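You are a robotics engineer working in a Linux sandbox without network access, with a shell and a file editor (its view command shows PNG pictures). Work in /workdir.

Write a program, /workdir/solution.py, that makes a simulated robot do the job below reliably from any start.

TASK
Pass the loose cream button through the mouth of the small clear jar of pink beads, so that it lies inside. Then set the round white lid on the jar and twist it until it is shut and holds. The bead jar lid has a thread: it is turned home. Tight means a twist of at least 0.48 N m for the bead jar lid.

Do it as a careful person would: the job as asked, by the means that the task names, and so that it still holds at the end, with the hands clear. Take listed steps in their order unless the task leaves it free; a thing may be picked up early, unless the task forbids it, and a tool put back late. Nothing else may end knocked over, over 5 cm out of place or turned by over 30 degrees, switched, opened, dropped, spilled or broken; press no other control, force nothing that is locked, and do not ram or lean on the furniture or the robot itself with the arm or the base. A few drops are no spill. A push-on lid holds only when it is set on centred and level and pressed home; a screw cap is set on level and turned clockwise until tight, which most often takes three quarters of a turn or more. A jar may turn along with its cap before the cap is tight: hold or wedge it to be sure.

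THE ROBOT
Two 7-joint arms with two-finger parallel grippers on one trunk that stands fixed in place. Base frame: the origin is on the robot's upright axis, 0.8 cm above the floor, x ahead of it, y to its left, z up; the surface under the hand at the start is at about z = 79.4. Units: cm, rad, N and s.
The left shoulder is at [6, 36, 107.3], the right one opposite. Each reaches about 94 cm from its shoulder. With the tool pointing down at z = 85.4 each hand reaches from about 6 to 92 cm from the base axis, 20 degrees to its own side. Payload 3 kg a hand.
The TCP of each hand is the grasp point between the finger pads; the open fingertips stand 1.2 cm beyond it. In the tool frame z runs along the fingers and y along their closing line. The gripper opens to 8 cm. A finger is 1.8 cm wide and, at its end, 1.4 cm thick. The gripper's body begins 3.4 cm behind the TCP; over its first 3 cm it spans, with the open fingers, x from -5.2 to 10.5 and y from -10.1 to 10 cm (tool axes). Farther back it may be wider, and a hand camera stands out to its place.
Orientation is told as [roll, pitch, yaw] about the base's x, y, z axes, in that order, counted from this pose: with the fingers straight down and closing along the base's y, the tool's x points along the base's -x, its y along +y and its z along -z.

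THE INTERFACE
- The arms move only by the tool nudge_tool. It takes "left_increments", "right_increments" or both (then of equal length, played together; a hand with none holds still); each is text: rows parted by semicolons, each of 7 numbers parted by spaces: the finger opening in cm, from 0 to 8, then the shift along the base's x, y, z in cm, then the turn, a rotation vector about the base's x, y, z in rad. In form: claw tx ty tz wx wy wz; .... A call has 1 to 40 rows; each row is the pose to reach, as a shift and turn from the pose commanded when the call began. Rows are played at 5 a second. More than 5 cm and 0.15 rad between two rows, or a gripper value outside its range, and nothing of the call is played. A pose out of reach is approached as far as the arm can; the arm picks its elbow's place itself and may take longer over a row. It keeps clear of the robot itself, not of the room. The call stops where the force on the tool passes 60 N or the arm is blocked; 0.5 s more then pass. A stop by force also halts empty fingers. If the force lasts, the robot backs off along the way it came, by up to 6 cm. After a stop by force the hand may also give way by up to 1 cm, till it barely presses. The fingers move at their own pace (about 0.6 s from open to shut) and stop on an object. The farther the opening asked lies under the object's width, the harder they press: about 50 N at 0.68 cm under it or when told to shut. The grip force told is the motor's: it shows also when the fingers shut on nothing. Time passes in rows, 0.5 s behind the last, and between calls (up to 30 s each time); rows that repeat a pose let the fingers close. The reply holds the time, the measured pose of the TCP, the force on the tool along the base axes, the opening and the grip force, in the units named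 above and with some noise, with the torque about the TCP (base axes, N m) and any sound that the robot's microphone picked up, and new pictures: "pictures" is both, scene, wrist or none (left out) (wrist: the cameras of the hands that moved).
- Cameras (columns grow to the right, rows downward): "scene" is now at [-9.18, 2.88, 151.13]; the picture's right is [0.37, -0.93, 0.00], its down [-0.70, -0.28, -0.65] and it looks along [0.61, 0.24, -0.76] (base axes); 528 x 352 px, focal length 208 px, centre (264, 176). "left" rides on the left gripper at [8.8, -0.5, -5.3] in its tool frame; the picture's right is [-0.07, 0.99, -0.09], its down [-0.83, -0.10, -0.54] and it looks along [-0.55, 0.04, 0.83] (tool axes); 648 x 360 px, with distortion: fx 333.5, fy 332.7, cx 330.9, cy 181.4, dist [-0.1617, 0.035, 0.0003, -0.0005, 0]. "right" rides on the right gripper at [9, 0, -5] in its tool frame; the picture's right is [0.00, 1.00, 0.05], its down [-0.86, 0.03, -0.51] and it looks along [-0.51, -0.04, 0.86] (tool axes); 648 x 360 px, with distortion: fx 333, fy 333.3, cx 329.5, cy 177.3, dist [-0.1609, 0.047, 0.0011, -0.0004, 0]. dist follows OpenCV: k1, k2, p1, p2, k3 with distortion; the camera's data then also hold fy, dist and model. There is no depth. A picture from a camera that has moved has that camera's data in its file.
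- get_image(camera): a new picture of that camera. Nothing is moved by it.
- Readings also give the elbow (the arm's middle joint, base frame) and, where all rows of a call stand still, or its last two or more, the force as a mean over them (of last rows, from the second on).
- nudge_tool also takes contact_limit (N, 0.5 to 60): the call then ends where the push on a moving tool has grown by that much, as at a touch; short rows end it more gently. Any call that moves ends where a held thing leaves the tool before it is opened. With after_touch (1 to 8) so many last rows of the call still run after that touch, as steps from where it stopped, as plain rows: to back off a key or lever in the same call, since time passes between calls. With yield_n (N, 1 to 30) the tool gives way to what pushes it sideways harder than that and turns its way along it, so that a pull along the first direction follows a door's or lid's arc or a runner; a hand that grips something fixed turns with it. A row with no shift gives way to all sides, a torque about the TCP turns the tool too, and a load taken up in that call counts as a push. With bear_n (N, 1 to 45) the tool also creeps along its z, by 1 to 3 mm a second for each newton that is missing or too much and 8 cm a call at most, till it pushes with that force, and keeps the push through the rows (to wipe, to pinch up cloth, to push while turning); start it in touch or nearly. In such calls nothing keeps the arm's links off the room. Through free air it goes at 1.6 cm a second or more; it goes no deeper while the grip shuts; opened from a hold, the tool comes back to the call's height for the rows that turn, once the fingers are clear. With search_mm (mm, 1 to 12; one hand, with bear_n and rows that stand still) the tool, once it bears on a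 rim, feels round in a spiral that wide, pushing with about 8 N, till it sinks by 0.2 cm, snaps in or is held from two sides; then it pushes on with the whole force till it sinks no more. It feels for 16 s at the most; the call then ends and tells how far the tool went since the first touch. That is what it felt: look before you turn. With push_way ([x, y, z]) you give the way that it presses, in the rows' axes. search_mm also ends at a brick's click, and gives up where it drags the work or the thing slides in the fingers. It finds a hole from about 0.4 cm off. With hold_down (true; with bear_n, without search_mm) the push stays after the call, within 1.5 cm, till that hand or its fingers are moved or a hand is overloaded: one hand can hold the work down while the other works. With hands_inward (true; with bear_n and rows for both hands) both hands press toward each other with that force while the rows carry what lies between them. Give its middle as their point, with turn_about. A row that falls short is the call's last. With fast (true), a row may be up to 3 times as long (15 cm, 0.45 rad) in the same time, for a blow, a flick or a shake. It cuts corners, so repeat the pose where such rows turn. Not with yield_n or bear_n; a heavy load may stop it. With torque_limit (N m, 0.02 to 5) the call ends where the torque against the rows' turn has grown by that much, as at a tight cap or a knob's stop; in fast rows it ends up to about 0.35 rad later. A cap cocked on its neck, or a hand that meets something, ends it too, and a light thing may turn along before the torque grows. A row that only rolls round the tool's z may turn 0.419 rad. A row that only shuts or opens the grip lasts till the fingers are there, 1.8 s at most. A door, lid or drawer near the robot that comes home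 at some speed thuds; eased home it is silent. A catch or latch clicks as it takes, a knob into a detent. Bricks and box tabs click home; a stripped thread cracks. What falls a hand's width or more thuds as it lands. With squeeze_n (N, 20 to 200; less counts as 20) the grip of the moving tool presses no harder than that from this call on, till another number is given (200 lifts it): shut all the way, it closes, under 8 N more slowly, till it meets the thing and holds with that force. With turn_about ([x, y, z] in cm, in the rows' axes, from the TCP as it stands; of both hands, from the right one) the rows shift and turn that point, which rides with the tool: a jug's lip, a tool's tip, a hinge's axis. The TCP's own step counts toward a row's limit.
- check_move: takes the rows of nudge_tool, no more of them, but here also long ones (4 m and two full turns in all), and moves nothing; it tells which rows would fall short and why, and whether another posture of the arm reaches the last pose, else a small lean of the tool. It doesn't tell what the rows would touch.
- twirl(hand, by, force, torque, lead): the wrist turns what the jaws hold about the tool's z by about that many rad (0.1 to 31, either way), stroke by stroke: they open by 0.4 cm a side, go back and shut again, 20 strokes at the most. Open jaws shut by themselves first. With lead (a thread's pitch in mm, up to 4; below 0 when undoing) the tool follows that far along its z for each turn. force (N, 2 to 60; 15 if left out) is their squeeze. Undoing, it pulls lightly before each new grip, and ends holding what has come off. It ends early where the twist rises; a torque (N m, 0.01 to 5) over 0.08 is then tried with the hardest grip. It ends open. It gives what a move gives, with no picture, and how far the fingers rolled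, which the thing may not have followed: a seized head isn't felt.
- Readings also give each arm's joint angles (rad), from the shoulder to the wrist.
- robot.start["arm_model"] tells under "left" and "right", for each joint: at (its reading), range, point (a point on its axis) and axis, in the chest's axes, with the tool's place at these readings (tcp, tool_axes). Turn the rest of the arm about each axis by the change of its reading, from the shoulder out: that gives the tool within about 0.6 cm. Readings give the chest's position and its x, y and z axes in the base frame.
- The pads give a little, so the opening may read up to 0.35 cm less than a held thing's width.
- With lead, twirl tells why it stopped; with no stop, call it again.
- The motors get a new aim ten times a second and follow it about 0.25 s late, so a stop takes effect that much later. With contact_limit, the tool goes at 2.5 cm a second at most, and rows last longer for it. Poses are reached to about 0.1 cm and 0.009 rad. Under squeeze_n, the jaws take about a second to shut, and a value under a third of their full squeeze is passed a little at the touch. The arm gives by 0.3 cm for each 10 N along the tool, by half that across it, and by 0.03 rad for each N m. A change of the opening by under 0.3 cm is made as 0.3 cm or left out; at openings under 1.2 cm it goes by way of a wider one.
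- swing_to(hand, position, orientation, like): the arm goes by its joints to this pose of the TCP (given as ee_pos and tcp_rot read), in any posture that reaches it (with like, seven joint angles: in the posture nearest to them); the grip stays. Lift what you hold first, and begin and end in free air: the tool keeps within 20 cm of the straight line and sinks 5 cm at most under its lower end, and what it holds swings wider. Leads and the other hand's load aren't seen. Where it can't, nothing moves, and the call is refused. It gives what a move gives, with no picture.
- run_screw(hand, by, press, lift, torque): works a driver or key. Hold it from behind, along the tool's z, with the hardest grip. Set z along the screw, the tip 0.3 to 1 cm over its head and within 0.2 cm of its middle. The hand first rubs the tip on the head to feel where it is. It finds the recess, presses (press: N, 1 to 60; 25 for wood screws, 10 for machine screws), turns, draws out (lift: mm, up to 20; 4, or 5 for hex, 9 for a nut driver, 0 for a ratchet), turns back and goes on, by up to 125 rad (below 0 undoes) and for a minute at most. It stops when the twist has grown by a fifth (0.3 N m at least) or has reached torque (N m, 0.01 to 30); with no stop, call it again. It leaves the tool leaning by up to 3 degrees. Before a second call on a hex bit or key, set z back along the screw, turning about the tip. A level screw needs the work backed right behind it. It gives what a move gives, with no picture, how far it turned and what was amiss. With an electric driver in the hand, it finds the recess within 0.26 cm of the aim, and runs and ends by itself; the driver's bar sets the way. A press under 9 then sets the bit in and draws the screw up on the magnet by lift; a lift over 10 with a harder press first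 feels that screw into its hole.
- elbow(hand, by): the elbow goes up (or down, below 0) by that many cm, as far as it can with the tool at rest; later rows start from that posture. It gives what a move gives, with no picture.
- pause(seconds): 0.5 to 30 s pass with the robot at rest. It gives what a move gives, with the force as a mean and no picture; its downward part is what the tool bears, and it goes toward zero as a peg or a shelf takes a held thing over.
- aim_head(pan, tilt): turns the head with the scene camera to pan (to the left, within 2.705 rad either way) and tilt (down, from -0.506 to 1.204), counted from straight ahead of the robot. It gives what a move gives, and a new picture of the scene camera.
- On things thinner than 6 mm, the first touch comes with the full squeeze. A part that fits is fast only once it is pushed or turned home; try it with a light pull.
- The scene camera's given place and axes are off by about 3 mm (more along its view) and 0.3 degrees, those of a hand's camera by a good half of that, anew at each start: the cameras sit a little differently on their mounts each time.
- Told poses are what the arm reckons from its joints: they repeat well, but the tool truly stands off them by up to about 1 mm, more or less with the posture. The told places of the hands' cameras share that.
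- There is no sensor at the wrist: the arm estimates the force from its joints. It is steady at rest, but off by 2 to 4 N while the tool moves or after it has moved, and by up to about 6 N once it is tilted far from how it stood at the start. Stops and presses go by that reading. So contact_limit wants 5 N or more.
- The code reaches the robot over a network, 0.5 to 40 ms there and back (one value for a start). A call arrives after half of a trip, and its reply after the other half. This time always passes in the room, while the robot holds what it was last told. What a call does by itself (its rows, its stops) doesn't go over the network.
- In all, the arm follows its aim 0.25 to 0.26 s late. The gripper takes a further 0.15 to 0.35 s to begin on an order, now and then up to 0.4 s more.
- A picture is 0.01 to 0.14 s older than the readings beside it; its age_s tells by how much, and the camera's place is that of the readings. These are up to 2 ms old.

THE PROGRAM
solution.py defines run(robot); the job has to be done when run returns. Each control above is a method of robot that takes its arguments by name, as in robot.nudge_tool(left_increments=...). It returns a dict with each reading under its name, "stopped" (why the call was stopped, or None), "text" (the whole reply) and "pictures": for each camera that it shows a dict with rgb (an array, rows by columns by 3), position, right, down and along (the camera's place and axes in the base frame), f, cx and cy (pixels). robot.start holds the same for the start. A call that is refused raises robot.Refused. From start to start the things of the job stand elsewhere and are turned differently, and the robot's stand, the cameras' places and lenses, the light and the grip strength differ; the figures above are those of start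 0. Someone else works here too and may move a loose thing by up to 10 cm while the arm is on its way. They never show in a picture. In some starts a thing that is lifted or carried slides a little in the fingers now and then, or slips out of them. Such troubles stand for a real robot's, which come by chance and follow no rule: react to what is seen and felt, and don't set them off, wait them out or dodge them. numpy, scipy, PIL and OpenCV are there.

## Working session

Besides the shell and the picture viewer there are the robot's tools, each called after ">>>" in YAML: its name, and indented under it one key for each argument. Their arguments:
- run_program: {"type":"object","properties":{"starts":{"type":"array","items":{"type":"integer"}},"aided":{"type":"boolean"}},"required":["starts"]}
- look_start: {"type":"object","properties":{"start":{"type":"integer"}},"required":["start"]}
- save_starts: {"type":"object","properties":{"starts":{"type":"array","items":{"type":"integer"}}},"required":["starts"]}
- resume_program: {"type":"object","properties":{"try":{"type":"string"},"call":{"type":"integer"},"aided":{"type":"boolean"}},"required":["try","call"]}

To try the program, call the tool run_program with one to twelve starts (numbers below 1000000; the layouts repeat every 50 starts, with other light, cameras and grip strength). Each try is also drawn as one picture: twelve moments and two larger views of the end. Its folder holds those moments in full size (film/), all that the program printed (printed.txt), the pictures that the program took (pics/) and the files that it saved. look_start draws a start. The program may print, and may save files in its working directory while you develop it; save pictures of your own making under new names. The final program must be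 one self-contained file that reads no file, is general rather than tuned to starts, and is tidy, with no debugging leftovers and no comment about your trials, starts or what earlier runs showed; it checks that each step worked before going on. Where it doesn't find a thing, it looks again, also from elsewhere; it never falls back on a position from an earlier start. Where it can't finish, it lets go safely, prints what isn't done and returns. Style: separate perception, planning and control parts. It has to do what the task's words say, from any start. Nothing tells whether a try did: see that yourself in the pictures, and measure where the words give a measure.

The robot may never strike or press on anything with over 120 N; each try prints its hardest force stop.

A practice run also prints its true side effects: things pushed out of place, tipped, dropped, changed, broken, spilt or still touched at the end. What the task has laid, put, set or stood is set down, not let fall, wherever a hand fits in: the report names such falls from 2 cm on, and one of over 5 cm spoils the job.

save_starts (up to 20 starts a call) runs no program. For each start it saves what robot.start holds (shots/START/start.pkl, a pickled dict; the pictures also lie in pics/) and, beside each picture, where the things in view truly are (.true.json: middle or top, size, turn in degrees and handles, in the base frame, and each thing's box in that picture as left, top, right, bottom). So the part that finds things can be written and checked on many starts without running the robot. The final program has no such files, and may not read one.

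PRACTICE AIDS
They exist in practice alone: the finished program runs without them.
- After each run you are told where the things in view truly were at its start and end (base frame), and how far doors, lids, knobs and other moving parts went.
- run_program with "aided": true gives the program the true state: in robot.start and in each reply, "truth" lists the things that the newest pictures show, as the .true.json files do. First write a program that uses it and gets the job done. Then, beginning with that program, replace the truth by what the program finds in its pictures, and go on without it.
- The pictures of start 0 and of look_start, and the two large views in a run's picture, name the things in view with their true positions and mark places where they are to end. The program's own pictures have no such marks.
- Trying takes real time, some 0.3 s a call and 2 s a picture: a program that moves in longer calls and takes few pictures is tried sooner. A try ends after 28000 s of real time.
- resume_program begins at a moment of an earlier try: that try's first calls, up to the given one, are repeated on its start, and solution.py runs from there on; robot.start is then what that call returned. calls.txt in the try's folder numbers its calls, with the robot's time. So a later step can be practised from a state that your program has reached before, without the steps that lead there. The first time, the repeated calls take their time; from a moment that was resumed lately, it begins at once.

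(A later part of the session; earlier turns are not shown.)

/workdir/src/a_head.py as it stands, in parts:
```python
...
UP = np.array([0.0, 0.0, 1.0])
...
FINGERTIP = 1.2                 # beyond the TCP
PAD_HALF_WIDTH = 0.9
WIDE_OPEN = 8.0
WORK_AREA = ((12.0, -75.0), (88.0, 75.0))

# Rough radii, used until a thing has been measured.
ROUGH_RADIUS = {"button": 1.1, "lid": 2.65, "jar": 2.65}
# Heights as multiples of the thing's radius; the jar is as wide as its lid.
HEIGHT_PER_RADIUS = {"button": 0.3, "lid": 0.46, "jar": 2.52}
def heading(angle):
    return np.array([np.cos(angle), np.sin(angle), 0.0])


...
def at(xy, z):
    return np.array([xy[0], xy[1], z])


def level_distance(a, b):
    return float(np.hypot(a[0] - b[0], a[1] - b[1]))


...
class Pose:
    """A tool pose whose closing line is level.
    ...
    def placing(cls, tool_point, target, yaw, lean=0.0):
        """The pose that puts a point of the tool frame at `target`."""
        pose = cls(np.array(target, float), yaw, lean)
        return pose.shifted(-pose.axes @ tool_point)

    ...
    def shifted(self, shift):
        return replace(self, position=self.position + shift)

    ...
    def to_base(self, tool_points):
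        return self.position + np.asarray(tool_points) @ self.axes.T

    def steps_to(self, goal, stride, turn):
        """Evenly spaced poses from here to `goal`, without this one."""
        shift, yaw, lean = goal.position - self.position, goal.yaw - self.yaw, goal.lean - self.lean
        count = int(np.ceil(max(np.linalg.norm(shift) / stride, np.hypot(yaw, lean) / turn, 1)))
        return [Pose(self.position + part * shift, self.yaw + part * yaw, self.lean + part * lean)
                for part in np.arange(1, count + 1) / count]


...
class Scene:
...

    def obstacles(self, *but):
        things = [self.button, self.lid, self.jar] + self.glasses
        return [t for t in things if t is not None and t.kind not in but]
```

```bash
cd /workdir && python - <<'E'
import pickle,numpy as np
np.set_printoptions(precision=3,suppress=True,linewidth=200)
d=pickle.load(open('shots/0/start.pkl','rb'))
print(d.keys())
for h in ['left','right']:
    print(h,d['arm_model'][h])
print(d['text'])
E
ls runs/008_start0; tail -30 runs/008_start0/printed.txt | cut -c1-330; cut -c1-400 runs/008_start0/calls.txt | tail -30
```

```text
dict_keys(['stopped', 'text', 'clock', 'left_ee_pos', 'left_tcp_rot', 'left_contact_force', 'left_ft_torque', 'left_finger_gap', 'left_grasp_force', 'left_joint angles', 'left_elbow', 'right_ee_pos', 'right_tcp_rot', 'right_contact_force', 'right_ft_torque', 'right_finger_gap', 'right_grasp_force', 'right_joint angles', 'right_elbow', 'chest position', 'chest axes', 'head pan, tilt', 'pictures', 'arm_model'])
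left {'at': [0.16476, -0.39252, 0.1501, 2.33804, 0.06126, 1.19241, 0.28082], 'range': [[-2.86234, 2.86234], [-1.72788, 1.72788], [-2.86234, 2.86234], [0.10472, 3.03687], [-2.86234, 2.86234], [-0.57596, 3.12414], [-3.64774, 2.07694]], 'point': [[6.0, 36.0, 0.0], [6.0, 36.0, 0.0], [-5.92, 37.98, 29.2], [1.31, 35.53, 32.32], [38.38, 24.31, 25.8], [38.38, 24.31, 25.8], [46.84, 21.87, 15.1]], 'axis': [[0.0, 0.0, -1.0], [0.164, 0.9865, 0.0], [0.3773, -0.0627, -0.924], [0.2985, 0.9527, 0.0572], [-0.893, 0.2576, 0.3691], [0.2773, 0.9608, 0.0002], [-0.0004, -0.0001, 1.0]], 'slides': [False, False, False, False, False, False, False], 'tcp': [46.84, 21.87, 5.1], 'tool_axes': [[-1.0, 0.0002, -0.0004], [0.0002, 1.0, 0.0001], [0.0004, 0.0001, -1.0]]}
right {'at': [0.10088, -0.07871, 0.09041, 2.24659, 0.0089, 0.97442, 0.18466], 'range': [[-2.86234, 2.86234], [-1.72788, 1.72788], [-2.86234, 2.86234], [0.10472, 3.03687], [-2.86234, 2.86234], [-0.57596, 3.12414], [-3.64774, 2.07694]], 'point': [[6.0, -36.0, 0.0], [6.0, -36.0, 0.0], [3.53, -36.25, 31.5], [11.6, -34.68, 32.15], [47.35, -27.88, 17.37], [47.35, -27.88, 17.37], [55.99, -26.25, 6.67]], 'axis': [[0.0, 0.0, 1.0], [-0.1007, 0.9949, 0.0], [-0.0783, -0.0079, 0.9969], [-0.1899, 0.9818, -0.0071], [0.8126, 0.1531, -0.5624], [-0.185, 0.9827, 0.0003], [-0.0009, 0.0001, -1.0]], 'slides': [False, False, False, False, False, False, False], 'tcp': [55.98, -26.25, -3.33], 'tool_axes': [[-1.0, -0.0013, 0.0009], [-0.0013, 1.0, 0.0001], [-0.0009, 0.0001, -1.0]]}
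clock: 0.0
left_ee_pos: [46.82, 21.88, 112.41]
left_tcp_rot: [0.0, 0.0, 0.0]
left_contact_force: [0.0, 0.0, 0.0]
left_ft_torque: [0.0, 0.0, 0.0]
left_finger_gap: 8.0
left_grasp_force: 0.0
left_joint angles: [0.164, -0.393, 0.15, 2.339, 0.061, 1.192, 0.281]
left_elbow: [1.3, 35.51, 139.6]
right_ee_pos: [55.97, -26.25, 103.97]
right_tcp_rot: [0.0, 0.0, 0.002]
right_contact_force: [0.0, 0.0, 0.0]
right_ft_torque: [0.0, 0.0, 0.0]
right_finger_gap: 8.0
right_grasp_force: 0.0
right_joint angles: [0.101, -0.079, 0.091, 2.246, 0.009, 0.974, 0.185]
right_elbow: [11.61, -34.7, 139.4]
chest position: [0.0, 0.01, 107.3]
chest axes: [[1.0, 0.0002, 0.0], [-0.0002, 1.0, 0.0], [0.0, 0.0, 1.0]]
head pan, tilt: [0.379, 0.859]
calls.txt
film
film.png
pics
printed.txt
solution.py
    [59.61, -2.27, 91.37] [-0.3, -0.3, -0.3] [-0.03, -0.03, 0.03] [([59.5, -2.3, 82.9], 10.0, 0), ([59.7, -2.2, 90.6], -39.0, 0)] []
0.8
    [60.29, -2.31, 87.77] [-0.8, -0.9, 0.9] [0.09, -0.15, -0.04] [([59.5, -2.3, 82.9], 10.0, 0), ([60.4, -2.3, 87.0], -39.0, 0)] []
    [60.33, -2.28, 87.77] [-2.1, -2.1, 8.2] [0.1, -0.02, -0.03] [([59.5, -2.3, 82.9], 10.0, 0), ([60.4, -2.3, 87.0], -39.0, 0)] []
    [60.27, -2.3, 88.88] [-1.1, -0.2, -0.8] [0.1, -0.13, -0.29] [([59.5, -2.3, 82.9], 11.0, 0), ([60.3, -2.3, 88.1], -39.0, 0)] []
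0.6
    [60.08, -2.29, 87.77] [-1.9, -1.4, 0.7] [0.12, -0.19, -0.08] [([59.5, -2.3, 82.9], 11.0, 0), ([60.2, -2.3, 87.0], -38.0, 0)] []
    [60.11, -2.27, 87.76] [-3.5, -2.2, 7.4] [0.1, -0.11, -0.07] [([59.5, -2.3, 82.9], 11.0, 0), ([60.2, -2.3, 87.0], -38.0, 0)] []
    [60.13, -2.29, 88.91] [-0.3, -0.1, -0.9] [0.01, -0.16, -0.15] [([59.5, -2.3, 82.9], 11.0, 0), ([60.2, -2.3, 88.1], -38.0, 0)] []
0.45
    [59.96, -2.3, 87.77] [-0.8, 0.4, 0.0] [-0.04, -0.21, 0.0] [([59.5, -2.3, 82.9], 11.0, 0), ([60.0, -2.3, 87.0], -39.0, 0)] []
    [60.02, -2.29, 87.77] [-2.8, 0.4, 7.4] [0.01, -0.09, -0.01] [([59.6, -2.3, 82.9], 11.0, 0), ([60.1, -2.3, 87.0], -39.0, 0)] []
    [59.97, -2.31, 88.88] [-0.3, 0.3, -0.9] [0.0, -0.06, -0.13] [([59.6, -2.3, 82.9], 11.0, 0), ([60.0, -2.3, 88.1], -39.0, 0)] []
0.35
    [59.94, -2.29, 87.79] [-0.7, 0.7, 1.1] [0.01, -0.12, 0.06] [([59.6, -2.3, 82.9], 11.0, 0), ([60.0, -2.3, 87.0], -39.0, 0)] []
    [59.96, -2.28, 87.78] [-2.1, -0.3, 6.8] [-0.02, -0.02, 0.09] [([59.6, -2.3, 82.9], 11.0, 0), ([60.0, -2.3, 87.0], -39.0, 0)] []
    [59.92, -2.37, 88.92] [0.2, 0.6, -0.4] [0.13, -0.17, -0.23] [([59.6, -2.3, 82.9], 11.0, 0), ([60.0, -2.3, 88.1], -39.0, 0)] []
0.25
    [59.89, -2.24, 87.75] [-0.1, 1.2, 0.6] [-0.19, -0.09, -0.04] [([59.6, -2.3, 82.9], 11.0, 0), ([60.0, -2.2, 87.0], -39.0, 0)] []
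    [59.91, -2.23, 87.75] [0.5, 0.5, 7.0] [-0.18, 0.0, -0.06] [([59.6, -2.3, 82.9], 11.0, 0), ([60.0, -2.2, 87.0], -39.0, 0)] []
    [59.82, -2.26, 88.84] [-0.8, 0.4, -1.1] [-0.12, -0.05, -0.2] [([59.6, -2.3, 82.9], 11.0, 0), ([59.9, -2.2, 88.1], -39.0, 0)] []
0.15
    [59.75, -2.3, 87.77] [0.0, -0.2, 0.4] [-0.06, 0.01, 0.11] [([59.6, -2.3, 82.9], 11.0, 0), ([59.8, -2.3, 87.0], -39.0, 0)] []
    [59.77, -2.27, 87.77] [-1.5, -1.4, 8.4] [-0.09, 0.16, 0.13] [([59.6, -2.3, 82.9], 11.0, 0), ([59.8, -2.3, 87.0], -39.0, 0)] []
    [59.77, -2.35, 88.9] [-0.2, 0.0, -0.5] [0.03, 0.09, -0.07] [([59.6, -2.4, 82.9], 11.0, 0), ([59.9, -2.3, 88.1], -39.0, 0)] []
49 56.9 s nudge_tool
50 56.9 s get_image
51 57.6 s nudge_tool
52 60.6 s nudge_tool
53 60.6 s get_image
54 62.1 s nudge_tool
55 62.1 s get_image
56 63.6 s nudge_tool
57 63.6 s get_image
58 64.3 s nudge_tool
59 67.3 s nudge_tool
60 67.3 s get_image
61 68.9 s nudge_tool
62 68.9 s get_image
63 70.4 s nudge_tool
64 70.4 s get_image
65 71.1 s nudge_tool
66 74.2 s nudge_tool
67 74.2 s get_image
68 75.7 s nudge_tool
69 75.7 s get_image
70 77.2 s nudge_tool
71 77.2 s get_image
72 77.9 s nudge_tool
73 81.0 s nudge_tool
74 81.1 s get_image
75 82.6 s nudge_tool
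76 82.6 s get_image
77 84.1 s nudge_tool
78 84.1 s get_image
```

```bash
cd /workdir && for r in 004 005 006 007; do echo "=== $r"; sed -n '/^def run/,$p' runs/${r}_start0/solution.py | cut -c1-220; done
```

```text
=== 004
def run(robot):
    b=Bot(robot)
    T=truth(robot.start)
    J=np.array(T['bead jar']['centre']); L=np.array(T['bead jar lid']['centre']); B=np.array(T['button']['centre'])
    z0,zt=T['bead jar']['foot_top_z']
    b.go('left',[55,12,z0+20],att(0),4)
    b.go('right',[55,-5,z0+31],att(np.pi/2,-1.0),8); b.pic('right')
    b.go('left',None,att(np.pi/2),4); b.pic('right')
    b.go('left',None,att(0),4)
    b.go('right',[55,-25,z0+25],att(0),8)
    b.go('left',[B[0],B[1],z0+12],att(0),4)
    b.go('left',[B[0],B[1],z0+2.2],att(0),4); b.pic('left')
    b.go('left',[B[0],B[1],z0+0.5],att(0),4,step=0.15,contact_limit=6)
    p,_=b.pose('left')
    b.go('left',p+[0,0,0.08],None,4)
    b.raw('left',[[0,0,0,0,0,0,0]]*2,squeeze_n=20); b.pic('left')
    b.go('left',[B[0],B[1],z0+12],att(0),0); b.pic('left')
    b.go('left',[J[0],J[1],z0+12],att(0),0); b.pic('left')
    b.go('left',[J[0],J[1],zt+1.6],att(0),0)
    b.go('left',[J[0],J[1],zt-1.5],att(0),0,step=0.15,contact_limit=5); b.pic('left')
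    b.raw('left',[[0,0,0,0.3,0,0,0]])
    b.raw('left',[[2.8,0,0,0,0,0,0]]*3); b.pic('left')
    b.go('left',[J[0],J[1],z0+14],att(0),2.8); b.pic('left')
    b.go('left',[50,30,z0+25],att(0),8)
    b.go('right',[L[0],L[1],z0+12],att(np.pi/2),7.5)
    b.go('right',[L[0],L[1],z0+1.5],att(np.pi/2),7.5); b.pic('right')
    b.raw('right',[[0,0,0,0,0,0,0]]*2,squeeze_n=30); b.pic('right')
    b.go('right',[L[0],L[1],z0+12],att(np.pi/2),0)
    b.go('right',[J[0],J[1],z0+12],att(np.pi/2),0); b.pic('right')
    b.go('right',[J[0],J[1],zt+2],att(np.pi/2),0)
    b.go('right',[J[0],J[1],zt-0.5],att(np.pi/2),0,step=0.15,contact_limit=6); b.pic('right')
    for k in range(8):
        b.raw('right',[[0,0,0,0,0,0,-0.1*i] for i in range(1,5)],bear_n=8)
    b.pic('right')
=== 005
def run(robot):
    b=Bot(robot)
    def st():
        r=robot.get_image(camera='right'); T=truth(r)
        print('   ',[(n,T[n]['centre'],T[n]['yaw']) for n in ['bead jar','bead jar lid'] if n in T])
    b.raw('right',[[7,0,0,0,0,0,0]]*2)
    b.go('right',None,att(0),7); b.go('right',[59.7,-2.4,86.95],att(1.5),7)
    b.raw('right',[[0,0,0,0,0,0,0]]*2,squeeze_n=200); st()
    for k in range(10):
        b.raw('right',[[0,0,0,0,0,0,-0.1*i] for i in [1,2,3,3,3]],bear_n=10 if k<7 else 40); st()
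=== 006
def run(robot):
    b=Bot(robot)
    def st():
        r=robot.get_image(camera='left'); T=truth(r)
        print('   ',[(n,T[n]['centre'],T[n]['yaw']) for n in ['bead jar','bead jar lid'] if n in T])
    z0=79.4; J=np.array([60.3,-2.3,z0]); H=np.pi/2
    b.raw('right',[[8,0,0,0,0,0,0]]*2)
    b.go('right',J+[0,0,14],None,8)
    b.go('right',J+[0,-10,16],att(0),8)
    b.go('right',J+[0,-10,16],att(H,-0.9),8)
    b.go('right',J+[0,-4,10],att(H,-0.9),8); b.pic('right')
    b.go('right',J+[0,-15,16],att(H,-0.8),8)
    b.go('left',J+[0,12,20],att(H,0),8)
    b.go('left',J+[0,10,10],att(H,H-0.35),8)
    b.go('left',J+[0,10,5],att(H,H-0.35),8)
    b.go('left',J+[0,10,1.5],att(H,H-0.35),8,step=0.15,contact_limit=6)
    b.go('left',J+[0,10,3.8],att(H,H-0.35),8)
    b.go('left',J+[0,0.5,3.8],att(H,H-0.35),8,step=1.5); b.pic('left'); b.pic('right')
    for yaw,lean in [(H,-0.8),(H,-0.6),(H,-0.4),(H,0),(H+0.5,-0.8),(H+0.5,-0.4),(H-0.7,0)]:
        b.go('right',J+[0,-10,7.2],att(yaw,lean),8)
        print(yaw,lean,robot.check_move(right_increments=b.rows('right',J+[0,0,7.2],None,8,0.26))['text'][:500])
=== 007
def run(robot):
    b=Bot(robot)
    def st():
        r=robot.get_image(camera='scene'); T=truth(r)
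        print('   ',[(n,T[n]['centre'],T[n]['yaw']) for n in ['bead jar','bead jar lid'] if n in T])
    def tq(): print('      L',b.last['left_ft_torque'],b.last['left_contact_force'],b.last['left_tcp_rot'])
    z0=79.4; J=np.array([60.3,-2.3,z0]); H=np.pi/2
    b.raw('left',[[0,0,0,0,0,0,0]]*2,squeeze_n=200); st()
    b.go('right',J+[0,-0.25,7.15],att(H,-0.8),8,step=0.5,contact_limit=8); b.pic('left'); b.pic('right')
    b.raw('right',[[0,0,0,0,0,0,0]]*2,squeeze_n=200); tq(); st()
    for k in range(22):
        b.raw('right',[[0,0,0,0,0,0,-0.01*i] for i in [1,2,2,2]],turn_about=[0,0.25,0]); tq()
        if k%4==3: st()
    b.raw('right',[[8,0,0,0,0,0,0]]*2); tq(); st()
```

```bash
cd /workdir && cat > dev/tr.py <<'E'
import json,pickle,sys,glob,os
import numpy as np
def truths():
    for s in sorted(int(os.path.basename(p)) for p in glob.glob('shots/*')):
        T={}
        for c in ['scene','left','right']:
            for t in json.load(open(f'shots/{s}/pics/000_{c}.true.json'))['things']:
                if 'centre' in t: T[t['name']]=t
        yield s,T
if __name__=='__main__':
  for s,T in truths():
    if not all(k in T for k in ['button','bead jar','bead jar lid']): print(s,'missing'); continue
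    B,J,L=[np.array(T[k]['centre'][:2]) for k in ['button','bead jar','bead jar lid']]
    z0=T['bead jar']['foot_top_z'][0]
    S={'L':np.array([6,36]),'R':np.array([6,-36])}
    f=lambda P:{h:int(max(np.linalg.norm(P-S[h]),np.linalg.norm(J-S[h]))) for h in S}
    def seg(p,a,b):
        t=np.clip((p-a)@(b-a)/((b-a)@(b-a)),0,1); return np.linalg.norm(a+t*(b-a)-p)
    o=[]
    for n,t in T.items():
        if n in ['button','bead jar','bead jar lid'] or 'foot_top_z' not in t: continue
        p=np.array(t['centre'][:2]); d=min(seg(p,B,J),seg(p,L,J)); h=t['foot_top_z'][1]-z0
        if h>2 and d<36: o.append('%s h%d d%d j%d'%(n[:12],h,d,np.linalg.norm(p-J)))
    print(s,J,'B',f(B),'L',f(L),'feet',round(T['button']['foot_top_z'][0]-z0,1),round(T['bead jar lid']['foot_top_z'][0]-z0,1),o)
E
python dev/tr.py
```

```text
0 [59.5 -2.3] B {'L': 65, 'R': 87} L {'L': 76, 'R': 63} feet 0.0 0.0 ['tumbler h9 d22 j52']
1 [62.2 -8.4] B {'L': 71, 'R': 65} L {'L': 76, 'R': 62} feet 0.0 0.0 []
2 [66.7  5.7] B {'L': 67, 'R': 87} L {'L': 74, 'R': 73} feet 0.0 0.0 ['tumbler h9 d12 j20']
3 [27.2 -2.5] B {'L': 43, 'R': 61} L {'L': 71, 'R': 39} feet 0.0 0.0 []
4 [ 42.4 -18.5] B {'L': 72, 'R': 44} L {'L': 93, 'R': 40} feet 0.0 0.0 ['tumbler h9 d15 j21']
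5 [ 46.7 -10.3] B {'L': 63, 'R': 57} L {'L': 74, 'R': 48} feet 0.0 0.0 ['tumbler h9 d19 j26']
6 [51.5 -0.1] B {'L': 61, 'R': 57} L {'L': 70, 'R': 57} feet 0.0 0.0 ['tumbler h10 d12 j27']
7 missing
8 [42.3 -5.1] B {'L': 65, 'R': 66} L {'L': 72, 'R': 57} feet 0.0 0.0 ['tumbler h9 d18 j28']
9 [53.9  1.4] B {'L': 59, 'R': 89} L {'L': 67, 'R': 60} feet 0.0 0.0 ['tumbler h9 d20 j51']
10 [38.4 -4. ] B {'L': 51, 'R': 73} L {'L': 72, 'R': 55} feet 0.0 0.0 ['tumbler h9 d15 j44']
11 [52.9  6.4] B {'L': 59, 'R': 82} L {'L': 76, 'R': 64} feet 0.0 0.0 ['tumbler h9 d17 j33']
12 [49.1 11.3] B {'L': 49, 'R': 81} L {'L': 70, 'R': 63} feet 0.0 0.0 []
13 [62.3  0.2] B {'L': 66, 'R': 66} L {'L': 69, 'R': 66} feet 0.0 0.0 ['tumbler h10 d11 j29']
14 [60.9 17.9] B {'L': 69, 'R': 76} L {'L': 79, 'R': 76} feet 0.0 0.0 []
15 [46.6 -6.7] B {'L': 58, 'R': 83} L {'L': 67, 'R': 51} feet 0.0 0.0 ['tumbler h9 d16 j47']
16 [57.7 -0.7] B {'L': 63, 'R': 77} L {'L': 77, 'R': 62} feet 0.0 0.0 []
17 [ 44.2 -16.5] B {'L': 64, 'R': 63} L {'L': 64, 'R': 52} feet 0.0 0.0 ['tumbler h10 d19 j48']
18 [48.5 16.5] B {'L': 48, 'R': 83} L {'L': 72, 'R': 67} feet 0.0 0.0 ['tumbler h9 d15 j30']
19 missing
20 [60.3 15.6] B {'L': 67, 'R': 76} L {'L': 75, 'R': 74} feet 0.0 0.0 []
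21 [50.6 -1.3] B {'L': 58, 'R': 78} L {'L': 66, 'R': 60} feet 0.0 0.0 ['tumbler h9 d15 j44']
22 [54.  16.4] B {'L': 57, 'R': 71} L {'L': 66, 'R': 71} feet 0.0 0.0 ['tumbler h10 d23 j23']
23 [58.2 -1.3] B {'L': 64, 'R': 76} L {'L': 74, 'R': 62} feet 0.0 0.0 []
24 [ 51.5 -11. ] B {'L': 65, 'R': 74} L {'L': 76, 'R': 65} feet 0.0 0.0 ['month stamp  h2 d35 j49']
25 missing
26 [52.2 14.1] B {'L': 55, 'R': 78} L {'L': 72, 'R': 68} feet 0.0 0.0 []
27 [53.5 -5.6] B {'L': 77, 'R': 57} L {'L': 83, 'R': 56} feet 0.0 0.0 ['tumbler h10 d19 j19']
28 [41.4 20.3] B {'L': 39, 'R': 66} L {'L': 73, 'R': 66} feet 0.0 0.0 []
29 [52.6 11.8] B {'L': 62, 'R': 75} L {'L': 86, 'R': 66} feet 0.0 0.0 ['tumbler h9 d15 j17']
30 [64.6 26.5] B {'L': 59, 'R': 85} L {'L': 68, 'R': 85} feet 0.0 0.0 ['tumbler h10 d16 j16']
31 [48.9 12.8] B {'L': 48, 'R': 77} L {'L': 73, 'R': 64} feet 0.0 0.0 []
32 [53.4  6.2] B {'L': 55, 'R': 81} L {'L': 64, 'R': 63} feet 0.0 0.0 []
33 missing
34 [ 43.7 -11.4] B {'L': 60, 'R': 67} L {'L': 77, 'R': 51} feet 0.0 0.1 ['tumbler h9 d19 j44']
35 [48.9  8.4] B {'L': 56, 'R': 85} L {'L': 70, 'R': 65} feet 0.0 0.0 ['tumbler h9 d17 j36']
```

View /workdir/runs/007_start0/film.png

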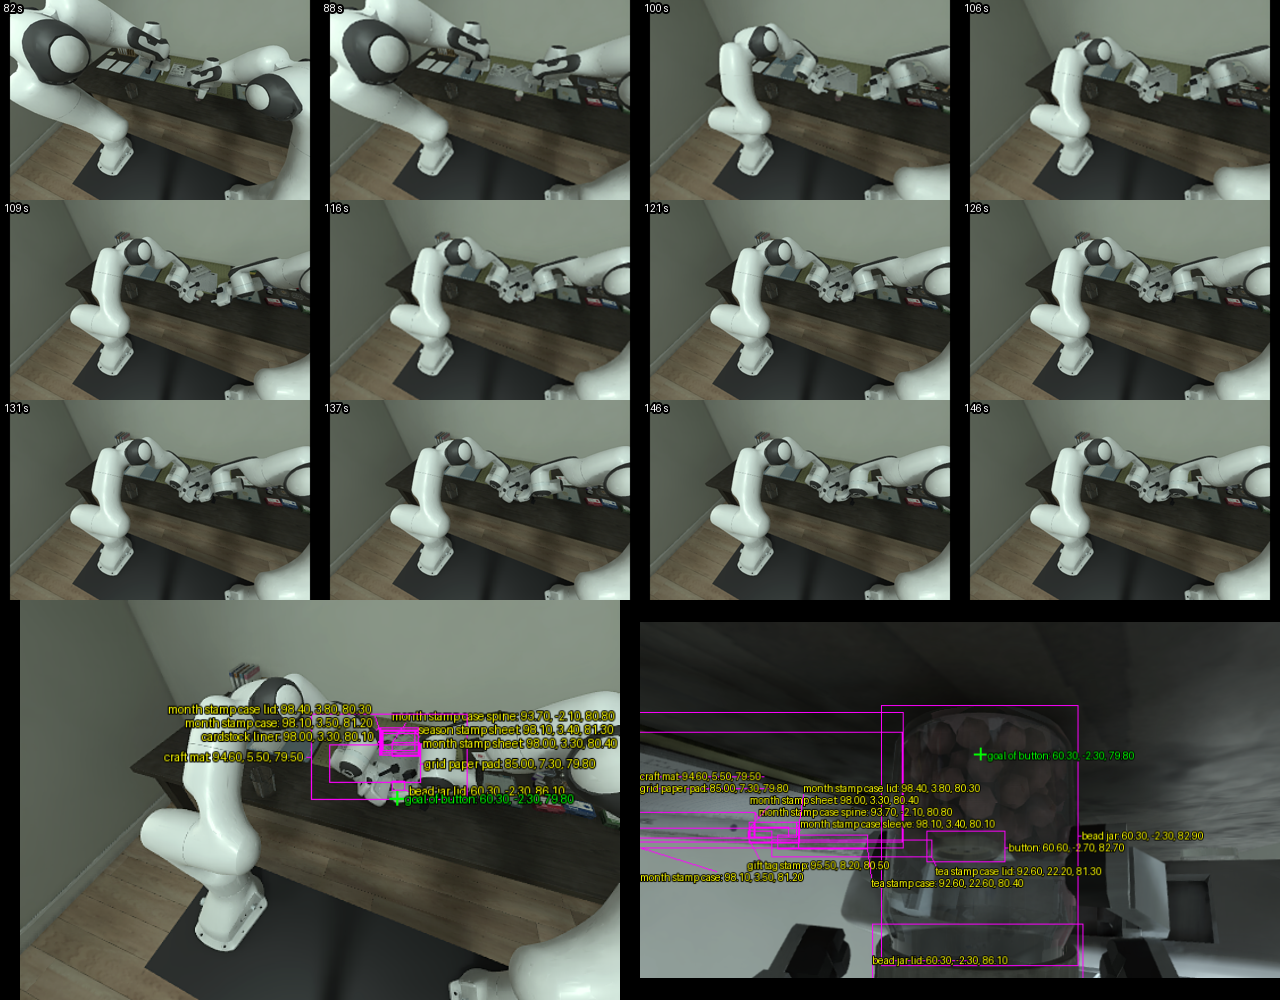

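```bash
cd /workdir && cat > src/c_plan.py <<'E'


# =============================================================================
# Planning
# =============================================================================

class Build:
    """The shape and the range of one arm's hand."""

    def __init__(self, hand, start, tcp, tool_axes):
        model, camera = start["arm_model"][hand], start["pictures"][hand]
        self.side = 1 if hand == "left" else -1
        self.shoulder = np.add(start["chest position"], model["point"][0])
        self.wrist_range = sorted(self.side * np.array(model["range"][6]))
        self.lens = (camera["position"] - tcp) @ tool_axes
        sight = camera["along"] @ tool_axes
        self.camera_tilt = float(np.arctan2(-sight[0], sight[2]))
        housing = self.lens - 1.45 * sight
        sway = Rotation.from_euler("y", -self.camera_tilt)
        self.body = np.vstack([
            self._box((-2.1, -10.2, -10.5), (2.1, 10.2, -3.4)),         # gripper
            self._box((-5.2, -1.5, -8.0), (-2.1, 1.5, -4.5)),           # plug
            self._box((-4.6, -9.5, -14.0), (4.6, 9.5, -10.5)),          # flange
            self._box((-6.0, -12.0, -28.0), (6.0, 12.0, -14.0), 2.0),   # wrist
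            housing + sway.apply(self._box((-1.6,) * 3, (1.6,) * 3)),   # camera
            np.linspace((3.0, 0.0, -8.3), housing + (0, 0, 1), 8)])     # its bracket

    @staticmethod
    def _box(low, high, step=1.1):
        sides = [np.linspace(a, b, int(np.ceil((b - a) / step)) + 1) for a, b in zip(low, high)]
        return np.array(list(product(*sides)))

    def shape(self, opening):
        """Points that fill the hand, in the tool frame."""
        finger = np.vstack([self._box((-PAD_HALF_WIDTH, 0, -1.5), (PAD_HALF_WIDTH, 1.5, FINGERTIP)),
                            self._box((-1.1, 0, -3.4), (1.1, 2.6, -1.5))]) + (0, opening / 2, 0)
        return np.vstack([self.body, finger, finger * (1, -1, 1)])

    def bearing(self, xy):
        """The yaw at which the wrist is at ease over a place."""
        return float(np.arctan2(xy[1] - self.shoulder[1], xy[0] - self.shoulder[0]))

    def yaws(self, xy):
        """The yaws that the wrist allows over a place, fingers down."""
        return self.bearing(xy) + np.arange(self.wrist_range[0] + 0.5, self.wrist_range[1] - 0.5, 0.15)

    def stretch(self, *things):
        return max(level_distance(thing.xy, self.shoulder) for thing in things)

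    def looking_from(self, eye, yaw, tilt):
        """The pose whose camera is at `eye` and looks `tilt` ahead of straight down."""
        return Pose.placing(self.lens, eye, yaw, self.camera_tilt - tilt)


def clearance(points, things):
    """The least distance between the points and the things."""
    least = np.inf
    for thing in things:
        aside = np.linalg.norm(points[:, :2] - thing.xy, axis=1) - thing.radius
        above = points[:, 2] - thing.top
        outside = np.hypot(np.maximum(aside, 0), np.maximum(above, 0))
        least = min(least, (outside + np.minimum(np.maximum(aside, above), 0)).min())
    return float(least)


def rise_to_clear(shape, poses, scene):
    """By how much the poses must rise for the hand to pass over everything."""
    points = np.vstack([pose.to_base(shape) for pose in poses])
    floor = np.full(len(points), scene.table + CROSSING_HEIGHT)
    for thing in scene.obstacles():
        over = np.linalg.norm(points[:, :2] - thing.xy, axis=1) < thing.radius + 3.0
        floor[over] = np.maximum(floor[over], thing.top + 2.0)
    return max(0.0, float((floor - points[:, 2]).max()))


def route(shape, start, goal, scene):
    """Corners of a way to `goal`: straight up, across over everything, straight down."""
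    ends = [pose.shifted(UP * rise_to_clear(shape, [pose], scene)) for pose in (start, goal)]
    rise = rise_to_clear(shape, ends[0].steps_to(ends[1], 2.0, 0.15), scene)
    return [pose.shifted(UP * rise) for pose in ends] + [goal]


def rest_pose(build):
    return Pose(np.array([25.0, 55.0 * build.side, 118.0]), 0.0)


def survey_poses(builds, shift):
    """Poses of both hands from which their cameras cover the work area."""
    stations = ((30, 0.35, 42, -42), (30, 0.35, 15, -15), (48, 0.2, 2, -48), (48, 0.2, 30, -24))
    return [[build.looking_from(np.array([x, left if build.side > 0 else right, 122.0]) + shift, 0.0, tilt)
             for build in builds] for x, tilt, left, right in stations]


def top_grasps(build, thing, opening, scene):
    """Poses for taking a flat thing from above, the best first, as (merit, pose)."""
    shape, obstacles = build.shape(opening), scene.beside(thing)
    depth = min(thing.height, LID_GRIP_DEPTH)
    grasps = []
    for yaw, lean in product(build.yaws(thing.xy), (0.0, 0.18, 0.35) if thing.kind == "button" else (0.0,)):
        # Leaning fingers reach down with the corners of their pads only.
        tip = np.array([-0.6 if lean else 0.0, 0.0, FINGERTIP])
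        pose = Pose.placing(tip, at(thing.xy, thing.top - depth), yaw, lean)
        room = clearance(pose.to_base(shape), obstacles)
        if room > 0.4:
            grasps.append((min(room, 2.5) - 2.0 * lean - 0.2 * abs(yaw - build.bearing(thing.xy)), pose))
    return sorted(grasps, key=lambda grasp: -grasp[0])


@dataclass
class SideGrasp:
    """A grasp on the jar or on its lid by a hand that comes in from the side."""
    yaw: float
    lean: float
    short: float    # how far the TCP stays short of the jar's axis
    z: float

    def poses(self, axis, turned=0.0):
        """Where the approach begins and where it ends."""
        outward = np.sign(self.lean) * heading(self.yaw + turned)
        grasp = Pose(at(axis, self.z) + self.short * outward, self.yaw + turned, self.lean)
        return [grasp.shifted(7.0 * outward + 2.0 * UP), grasp]


def tightening_grasps(holder, twister, scene):
    """Grasps on the jar and on its lid from opposite sides, as (merit, hold, twist)."""
    jar, lid = scene.jar, scene.lid
    lid_middle = lid.top - lid.height / 2
    hold_z = lid_middle - 2.3
    # The holding hand lies as flat as the table lets it.
    hold_lean = next((lean for lean in (1.22, 1.17, 1.12)
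                      if Pose(at(jar.xy, hold_z), 0.0, lean).to_base(holder.body[holder.body[:, 2] > -9])[:, 2].min()
                      > scene.table + 0.6), 1.07)
    options = []
    for swing, skew in product(np.arange(-0.9, 0.91, 0.15), (-0.3, 0.0, 0.3)):
        yaw = holder.side * (np.pi / 2 + swing)
        hold = SideGrasp(yaw, hold_lean, 0.5, hold_z)
        twist = SideGrasp(yaw + holder.side * skew, -0.8, 0.25, lid_middle + 0.45)
        twist_poses = twist.poses(jar.xy, TWIST_STROKE / 2) + twist.poses(jar.xy, -TWIST_STROKE / 2)
        points = np.vstack([pose.to_base(holder.shape(WIDE_OPEN)) for pose in hold.poses(jar.xy)]
                           + [pose.to_base(twister.shape(WIDE_OPEN)) for pose in twist_poses])
        room = clearance(points, scene.glasses)
        # A wrist is at ease when its hand lies across the arm, not along it.
        across = (holder.side * (hold.yaw - holder.bearing(jar.xy)),
                  holder.side * (twist.yaw - twister.bearing(jar.xy)))
        strain = 0.5 * (across[0] - 2.0) ** 2 + 2.0 * min(across[1] - 1.2, 0.0) ** 2
        if room > 0.8:
            options.append((min(room, 4.0) / 2 - strain - abs(skew) - 0.3 * abs(swing), hold, twist))
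    return options
E
python - <<'E'
s=open('/workdir/src/a_head.py').read()
s=s.replace('''    def obstacles(self, *but):
        things = [self.button, self.lid, self.jar] + self.glasses
        return [t for t in things if t is not None and t.kind not in but]''','''    def obstacles(self):
        return [thing for thing in (self.button, self.lid, self.jar, *self.glasses) if thing]

    def beside(self, thing):
        """The obstacles other than the thing itself and what it lies on or in."""
        return [other for other in self.obstacles()
                if level_distance(other.xy, thing.xy) > max(other.radius, thing.radius)]''')
s=s.replace('''WORK_AREA = ((12.0, -75.0), (88.0, 75.0))
''','''WORK_AREA = ((12.0, -75.0), (88.0, 75.0))
CROSSING_HEIGHT = 9.5           # above the table; clears the jar wherever it stands
LID_GRIP_DEPTH = 0.9            # of the fingertips below the lid's top
TWIST_STROKE = 0.5              # turn of the tightening hand in one grip
''')
open('/workdir/src/a_head.py','w').write(s)
E
python - <<'E'
import numpy as np
for lean in (1.22,1.17,1.12,1.07):
    print(lean,'block drop',5.2*np.sin(lean)-4.5*np.cos(lean))
E
sed -n 1,30p runs/006_start0/printed.txt | cut -c1-420
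```

```text
1.22 block drop 3.33691079443694
1.17 block drop 3.0322205288408695
1.12 block drop 2.719951291072622
1.07 block drop 2.4008835915999414
84.2 right [60.23, -2.21, 86.84] [0.011, 0.009, -1.49] F [-0.5, 0.1, 0.0] T [0.11, 0.0, -0.1] gap 7.97 0.1 q [0.792, 0.543, -0.251, 1.88, 0.199, 0.73, 1.92] STOP: None []
85.1 right [59.8, -2.52, 91.12] [0.002, 0.0, -1.501] F [0.7, -1.1, -1.3] T [0.08, 0.05, -0.06] gap 7.97 0.0 q [0.81, 0.459, -0.272, 1.885, 0.164, 0.817, 1.951] STOP: None []
88.0 right [60.28, -12.23, 95.46] [0.002, -0.002, 0.002] F [0.6, 0.1, -1.8] T [-0.06, 0.17, -0.12] gap 7.97 0.0 q [0.508, 0.267, -0.099, 2.035, 0.038, 0.838, 0.386] STOP: None []
91.3 right [60.31, -12.33, 95.38] [0.002, -0.899, 1.567] F [-1.1, 0.2, -1.4] T [0.05, -0.05, -0.15] gap 7.97 0.0 q [-0.047, 0.288, 0.29, 2.135, 1.145, 0.892, -2.185] STOP: None []
92.5 right [60.32, -6.32, 89.41] [-0.005, -0.9, 1.574] F [0.3, -1.1, 0.7] T [0.07, -0.04, -0.06] gap 7.97 0.0 q [0.061, 0.456, 0.311, 2.063, 1.25, 0.75, -2.264] STOP: None []
93.8 right [60.33, -17.31, 95.41] [0.001, -0.796, 1.571] F [-1.6, -0.3, -1.0] T [-0.01, -0.06, -0.26] gap 7.97 0.0 q [-0.038, 0.243, 0.202, 2.162, 1.019, 0.908, -2.143] STOP: None []
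96.9 left [60.3, 9.68, 99.39] [0.003, -0.004, 1.573] F [-0.8, 0.7, 1.2] T [-0.24, -0.23, 0.0] gap 7.99 0.0 q [0.258, 0.251, 0.206, 1.95, -0.063, 0.951, 2.066] STOP: None []
99.5 left [60.31, 7.75, 89.42] [-0.002, 1.223, 1.573] F [0.2, -1.5, -0.7] T [-0.22, 0.08, -0.05] gap 7.99 0.1 q [-0.274, 0.581, 0.55, 2.063, 1.374, 0.929, 0.639] STOP: None []
100.5 left [60.3, 7.66, 84.41] [-0.005, 1.225, 1.568] F [0.4, -2.1, -0.3] T [-0.23, -0.03, -0.05] gap 7.99 0.2 q [-0.248, 0.705, 0.524, 2.016, 1.372, 0.899, 0.56] STOP: None []
103.8 left [60.31, 7.68, 82.72] [0.0, 1.222, 1.566] F [1.3, -0.9, 1.2] T [-0.26, 0.02, -0.1] gap 7.99 0.0 q [-0.237, 0.745, 0.511, 1.993, 1.36, 0.895, 0.546] STOP: stopped in row 14 (left hand): the force on the tool changed by as much as was asked; the commanded pose now lies on the row's line, as far along as the tool got ["stopped in row 14 (left hand): the force on the tool changed by as much as was asked; the co
104.5 left [60.26, 7.68, 83.19] [0.002, 1.222, 1.576] F [1.1, -2.3, -0.7] T [-0.27, 0.0, -0.13] gap 7.99 0.0 q [-0.243, 0.731, 0.517, 2.005, 1.372, 0.89, 0.546] STOP: None []
106.4 left [60.3, -1.7, 83.21] [0.0, 1.222, 1.574] F [-0.2, -0.1, 2.4] T [-0.11, 0.05, 0.01] gap 7.99 0.0 q [-0.103, 0.813, 0.576, 1.89, 1.456, 0.759, 0.565] STOP: None []
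107.5 right [60.26, -12.31, 86.61] [0.001, -0.796, 1.572] F [-0.3, -1.3, 1.4] T [-0.15, 0.02, -0.13] gap 7.97 0.0 q [0.019, 0.456, 0.264, 2.108, 1.134, 0.735, -2.26] STOP: None []
1.5707963267948966 -0.8 every row is in reach
108.4 right [60.33, -12.35, 86.56] [0.004, -0.604, 1.571] F [-0.6, -2.0, -0.9] T [0.15, -0.08, -0.02] gap 7.97 0.0 q [0.127, 0.426, 0.202, 2.119, 0.93, 0.627, -2.046] STOP: None []
1.5707963267948966 -0.6 every row is in reach
109.3 right [60.29, -12.27, 86.65] [-0.01, -0.4, 1.571] F [-0.1, -0.7, -1.3] T [0.0, -0.03, -0.11] gap 7.97 0.1 q [0.271, 0.403, 0.101, 2.133, 0.663, 0.55, -1.77] STOP: None []
1.5707963267948966 -0.4 every row is in reach
110.6 right [60.3, -12.28, 86.64] [0.004, 0.002, 1.572] F [1.3, -0.9, -1.3] T [-0.07, 0.02, -0.04] gap 7.97 0.1 q [0.569, 0.429, -0.159, 2.059, 0.106, 0.663, -1.234] STOP: None []
1.5707963267948966 0 every row is in reach
113.0 right [60.24, -12.29, 86.52] [0.005, -0.801, 2.067] F [-0.9, -0.9, 0.7] T [-0.07, -0.23, -0.14] gap 7.97 0.1 q [0.03, 0.579, 0.208, 1.874, 0.745, 1.1, -2.337] STOP: None []
2.0707963267948966 -0.8 every row is in reach
114.3 right [60.37, -12.33, 86.65] [0.0, -0.403, 2.071] F [-1.1, -0.2, -1.9] T [0.04, 0.05, -0.24] gap 7.97 0.1 q [0.22, 0.468, 0.112, 1.988, 0.48, 0.824, -2.101] STOP: None []
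2.0707963267948966 -0.4 every row is in reach
116.8 right [60.29, -12.32, 86.62] [-0.002, 0.005, 0.866] F [0.0, -1.1, 1.2] T [0.11, 0.02, -0.09] gap 7.97 0.0 q [0.705, 0.443, -0.295, 2.058, 0.195, 0.672, -0.585] STOP: None []
0.8707963267948966 0 every row is in reach
```

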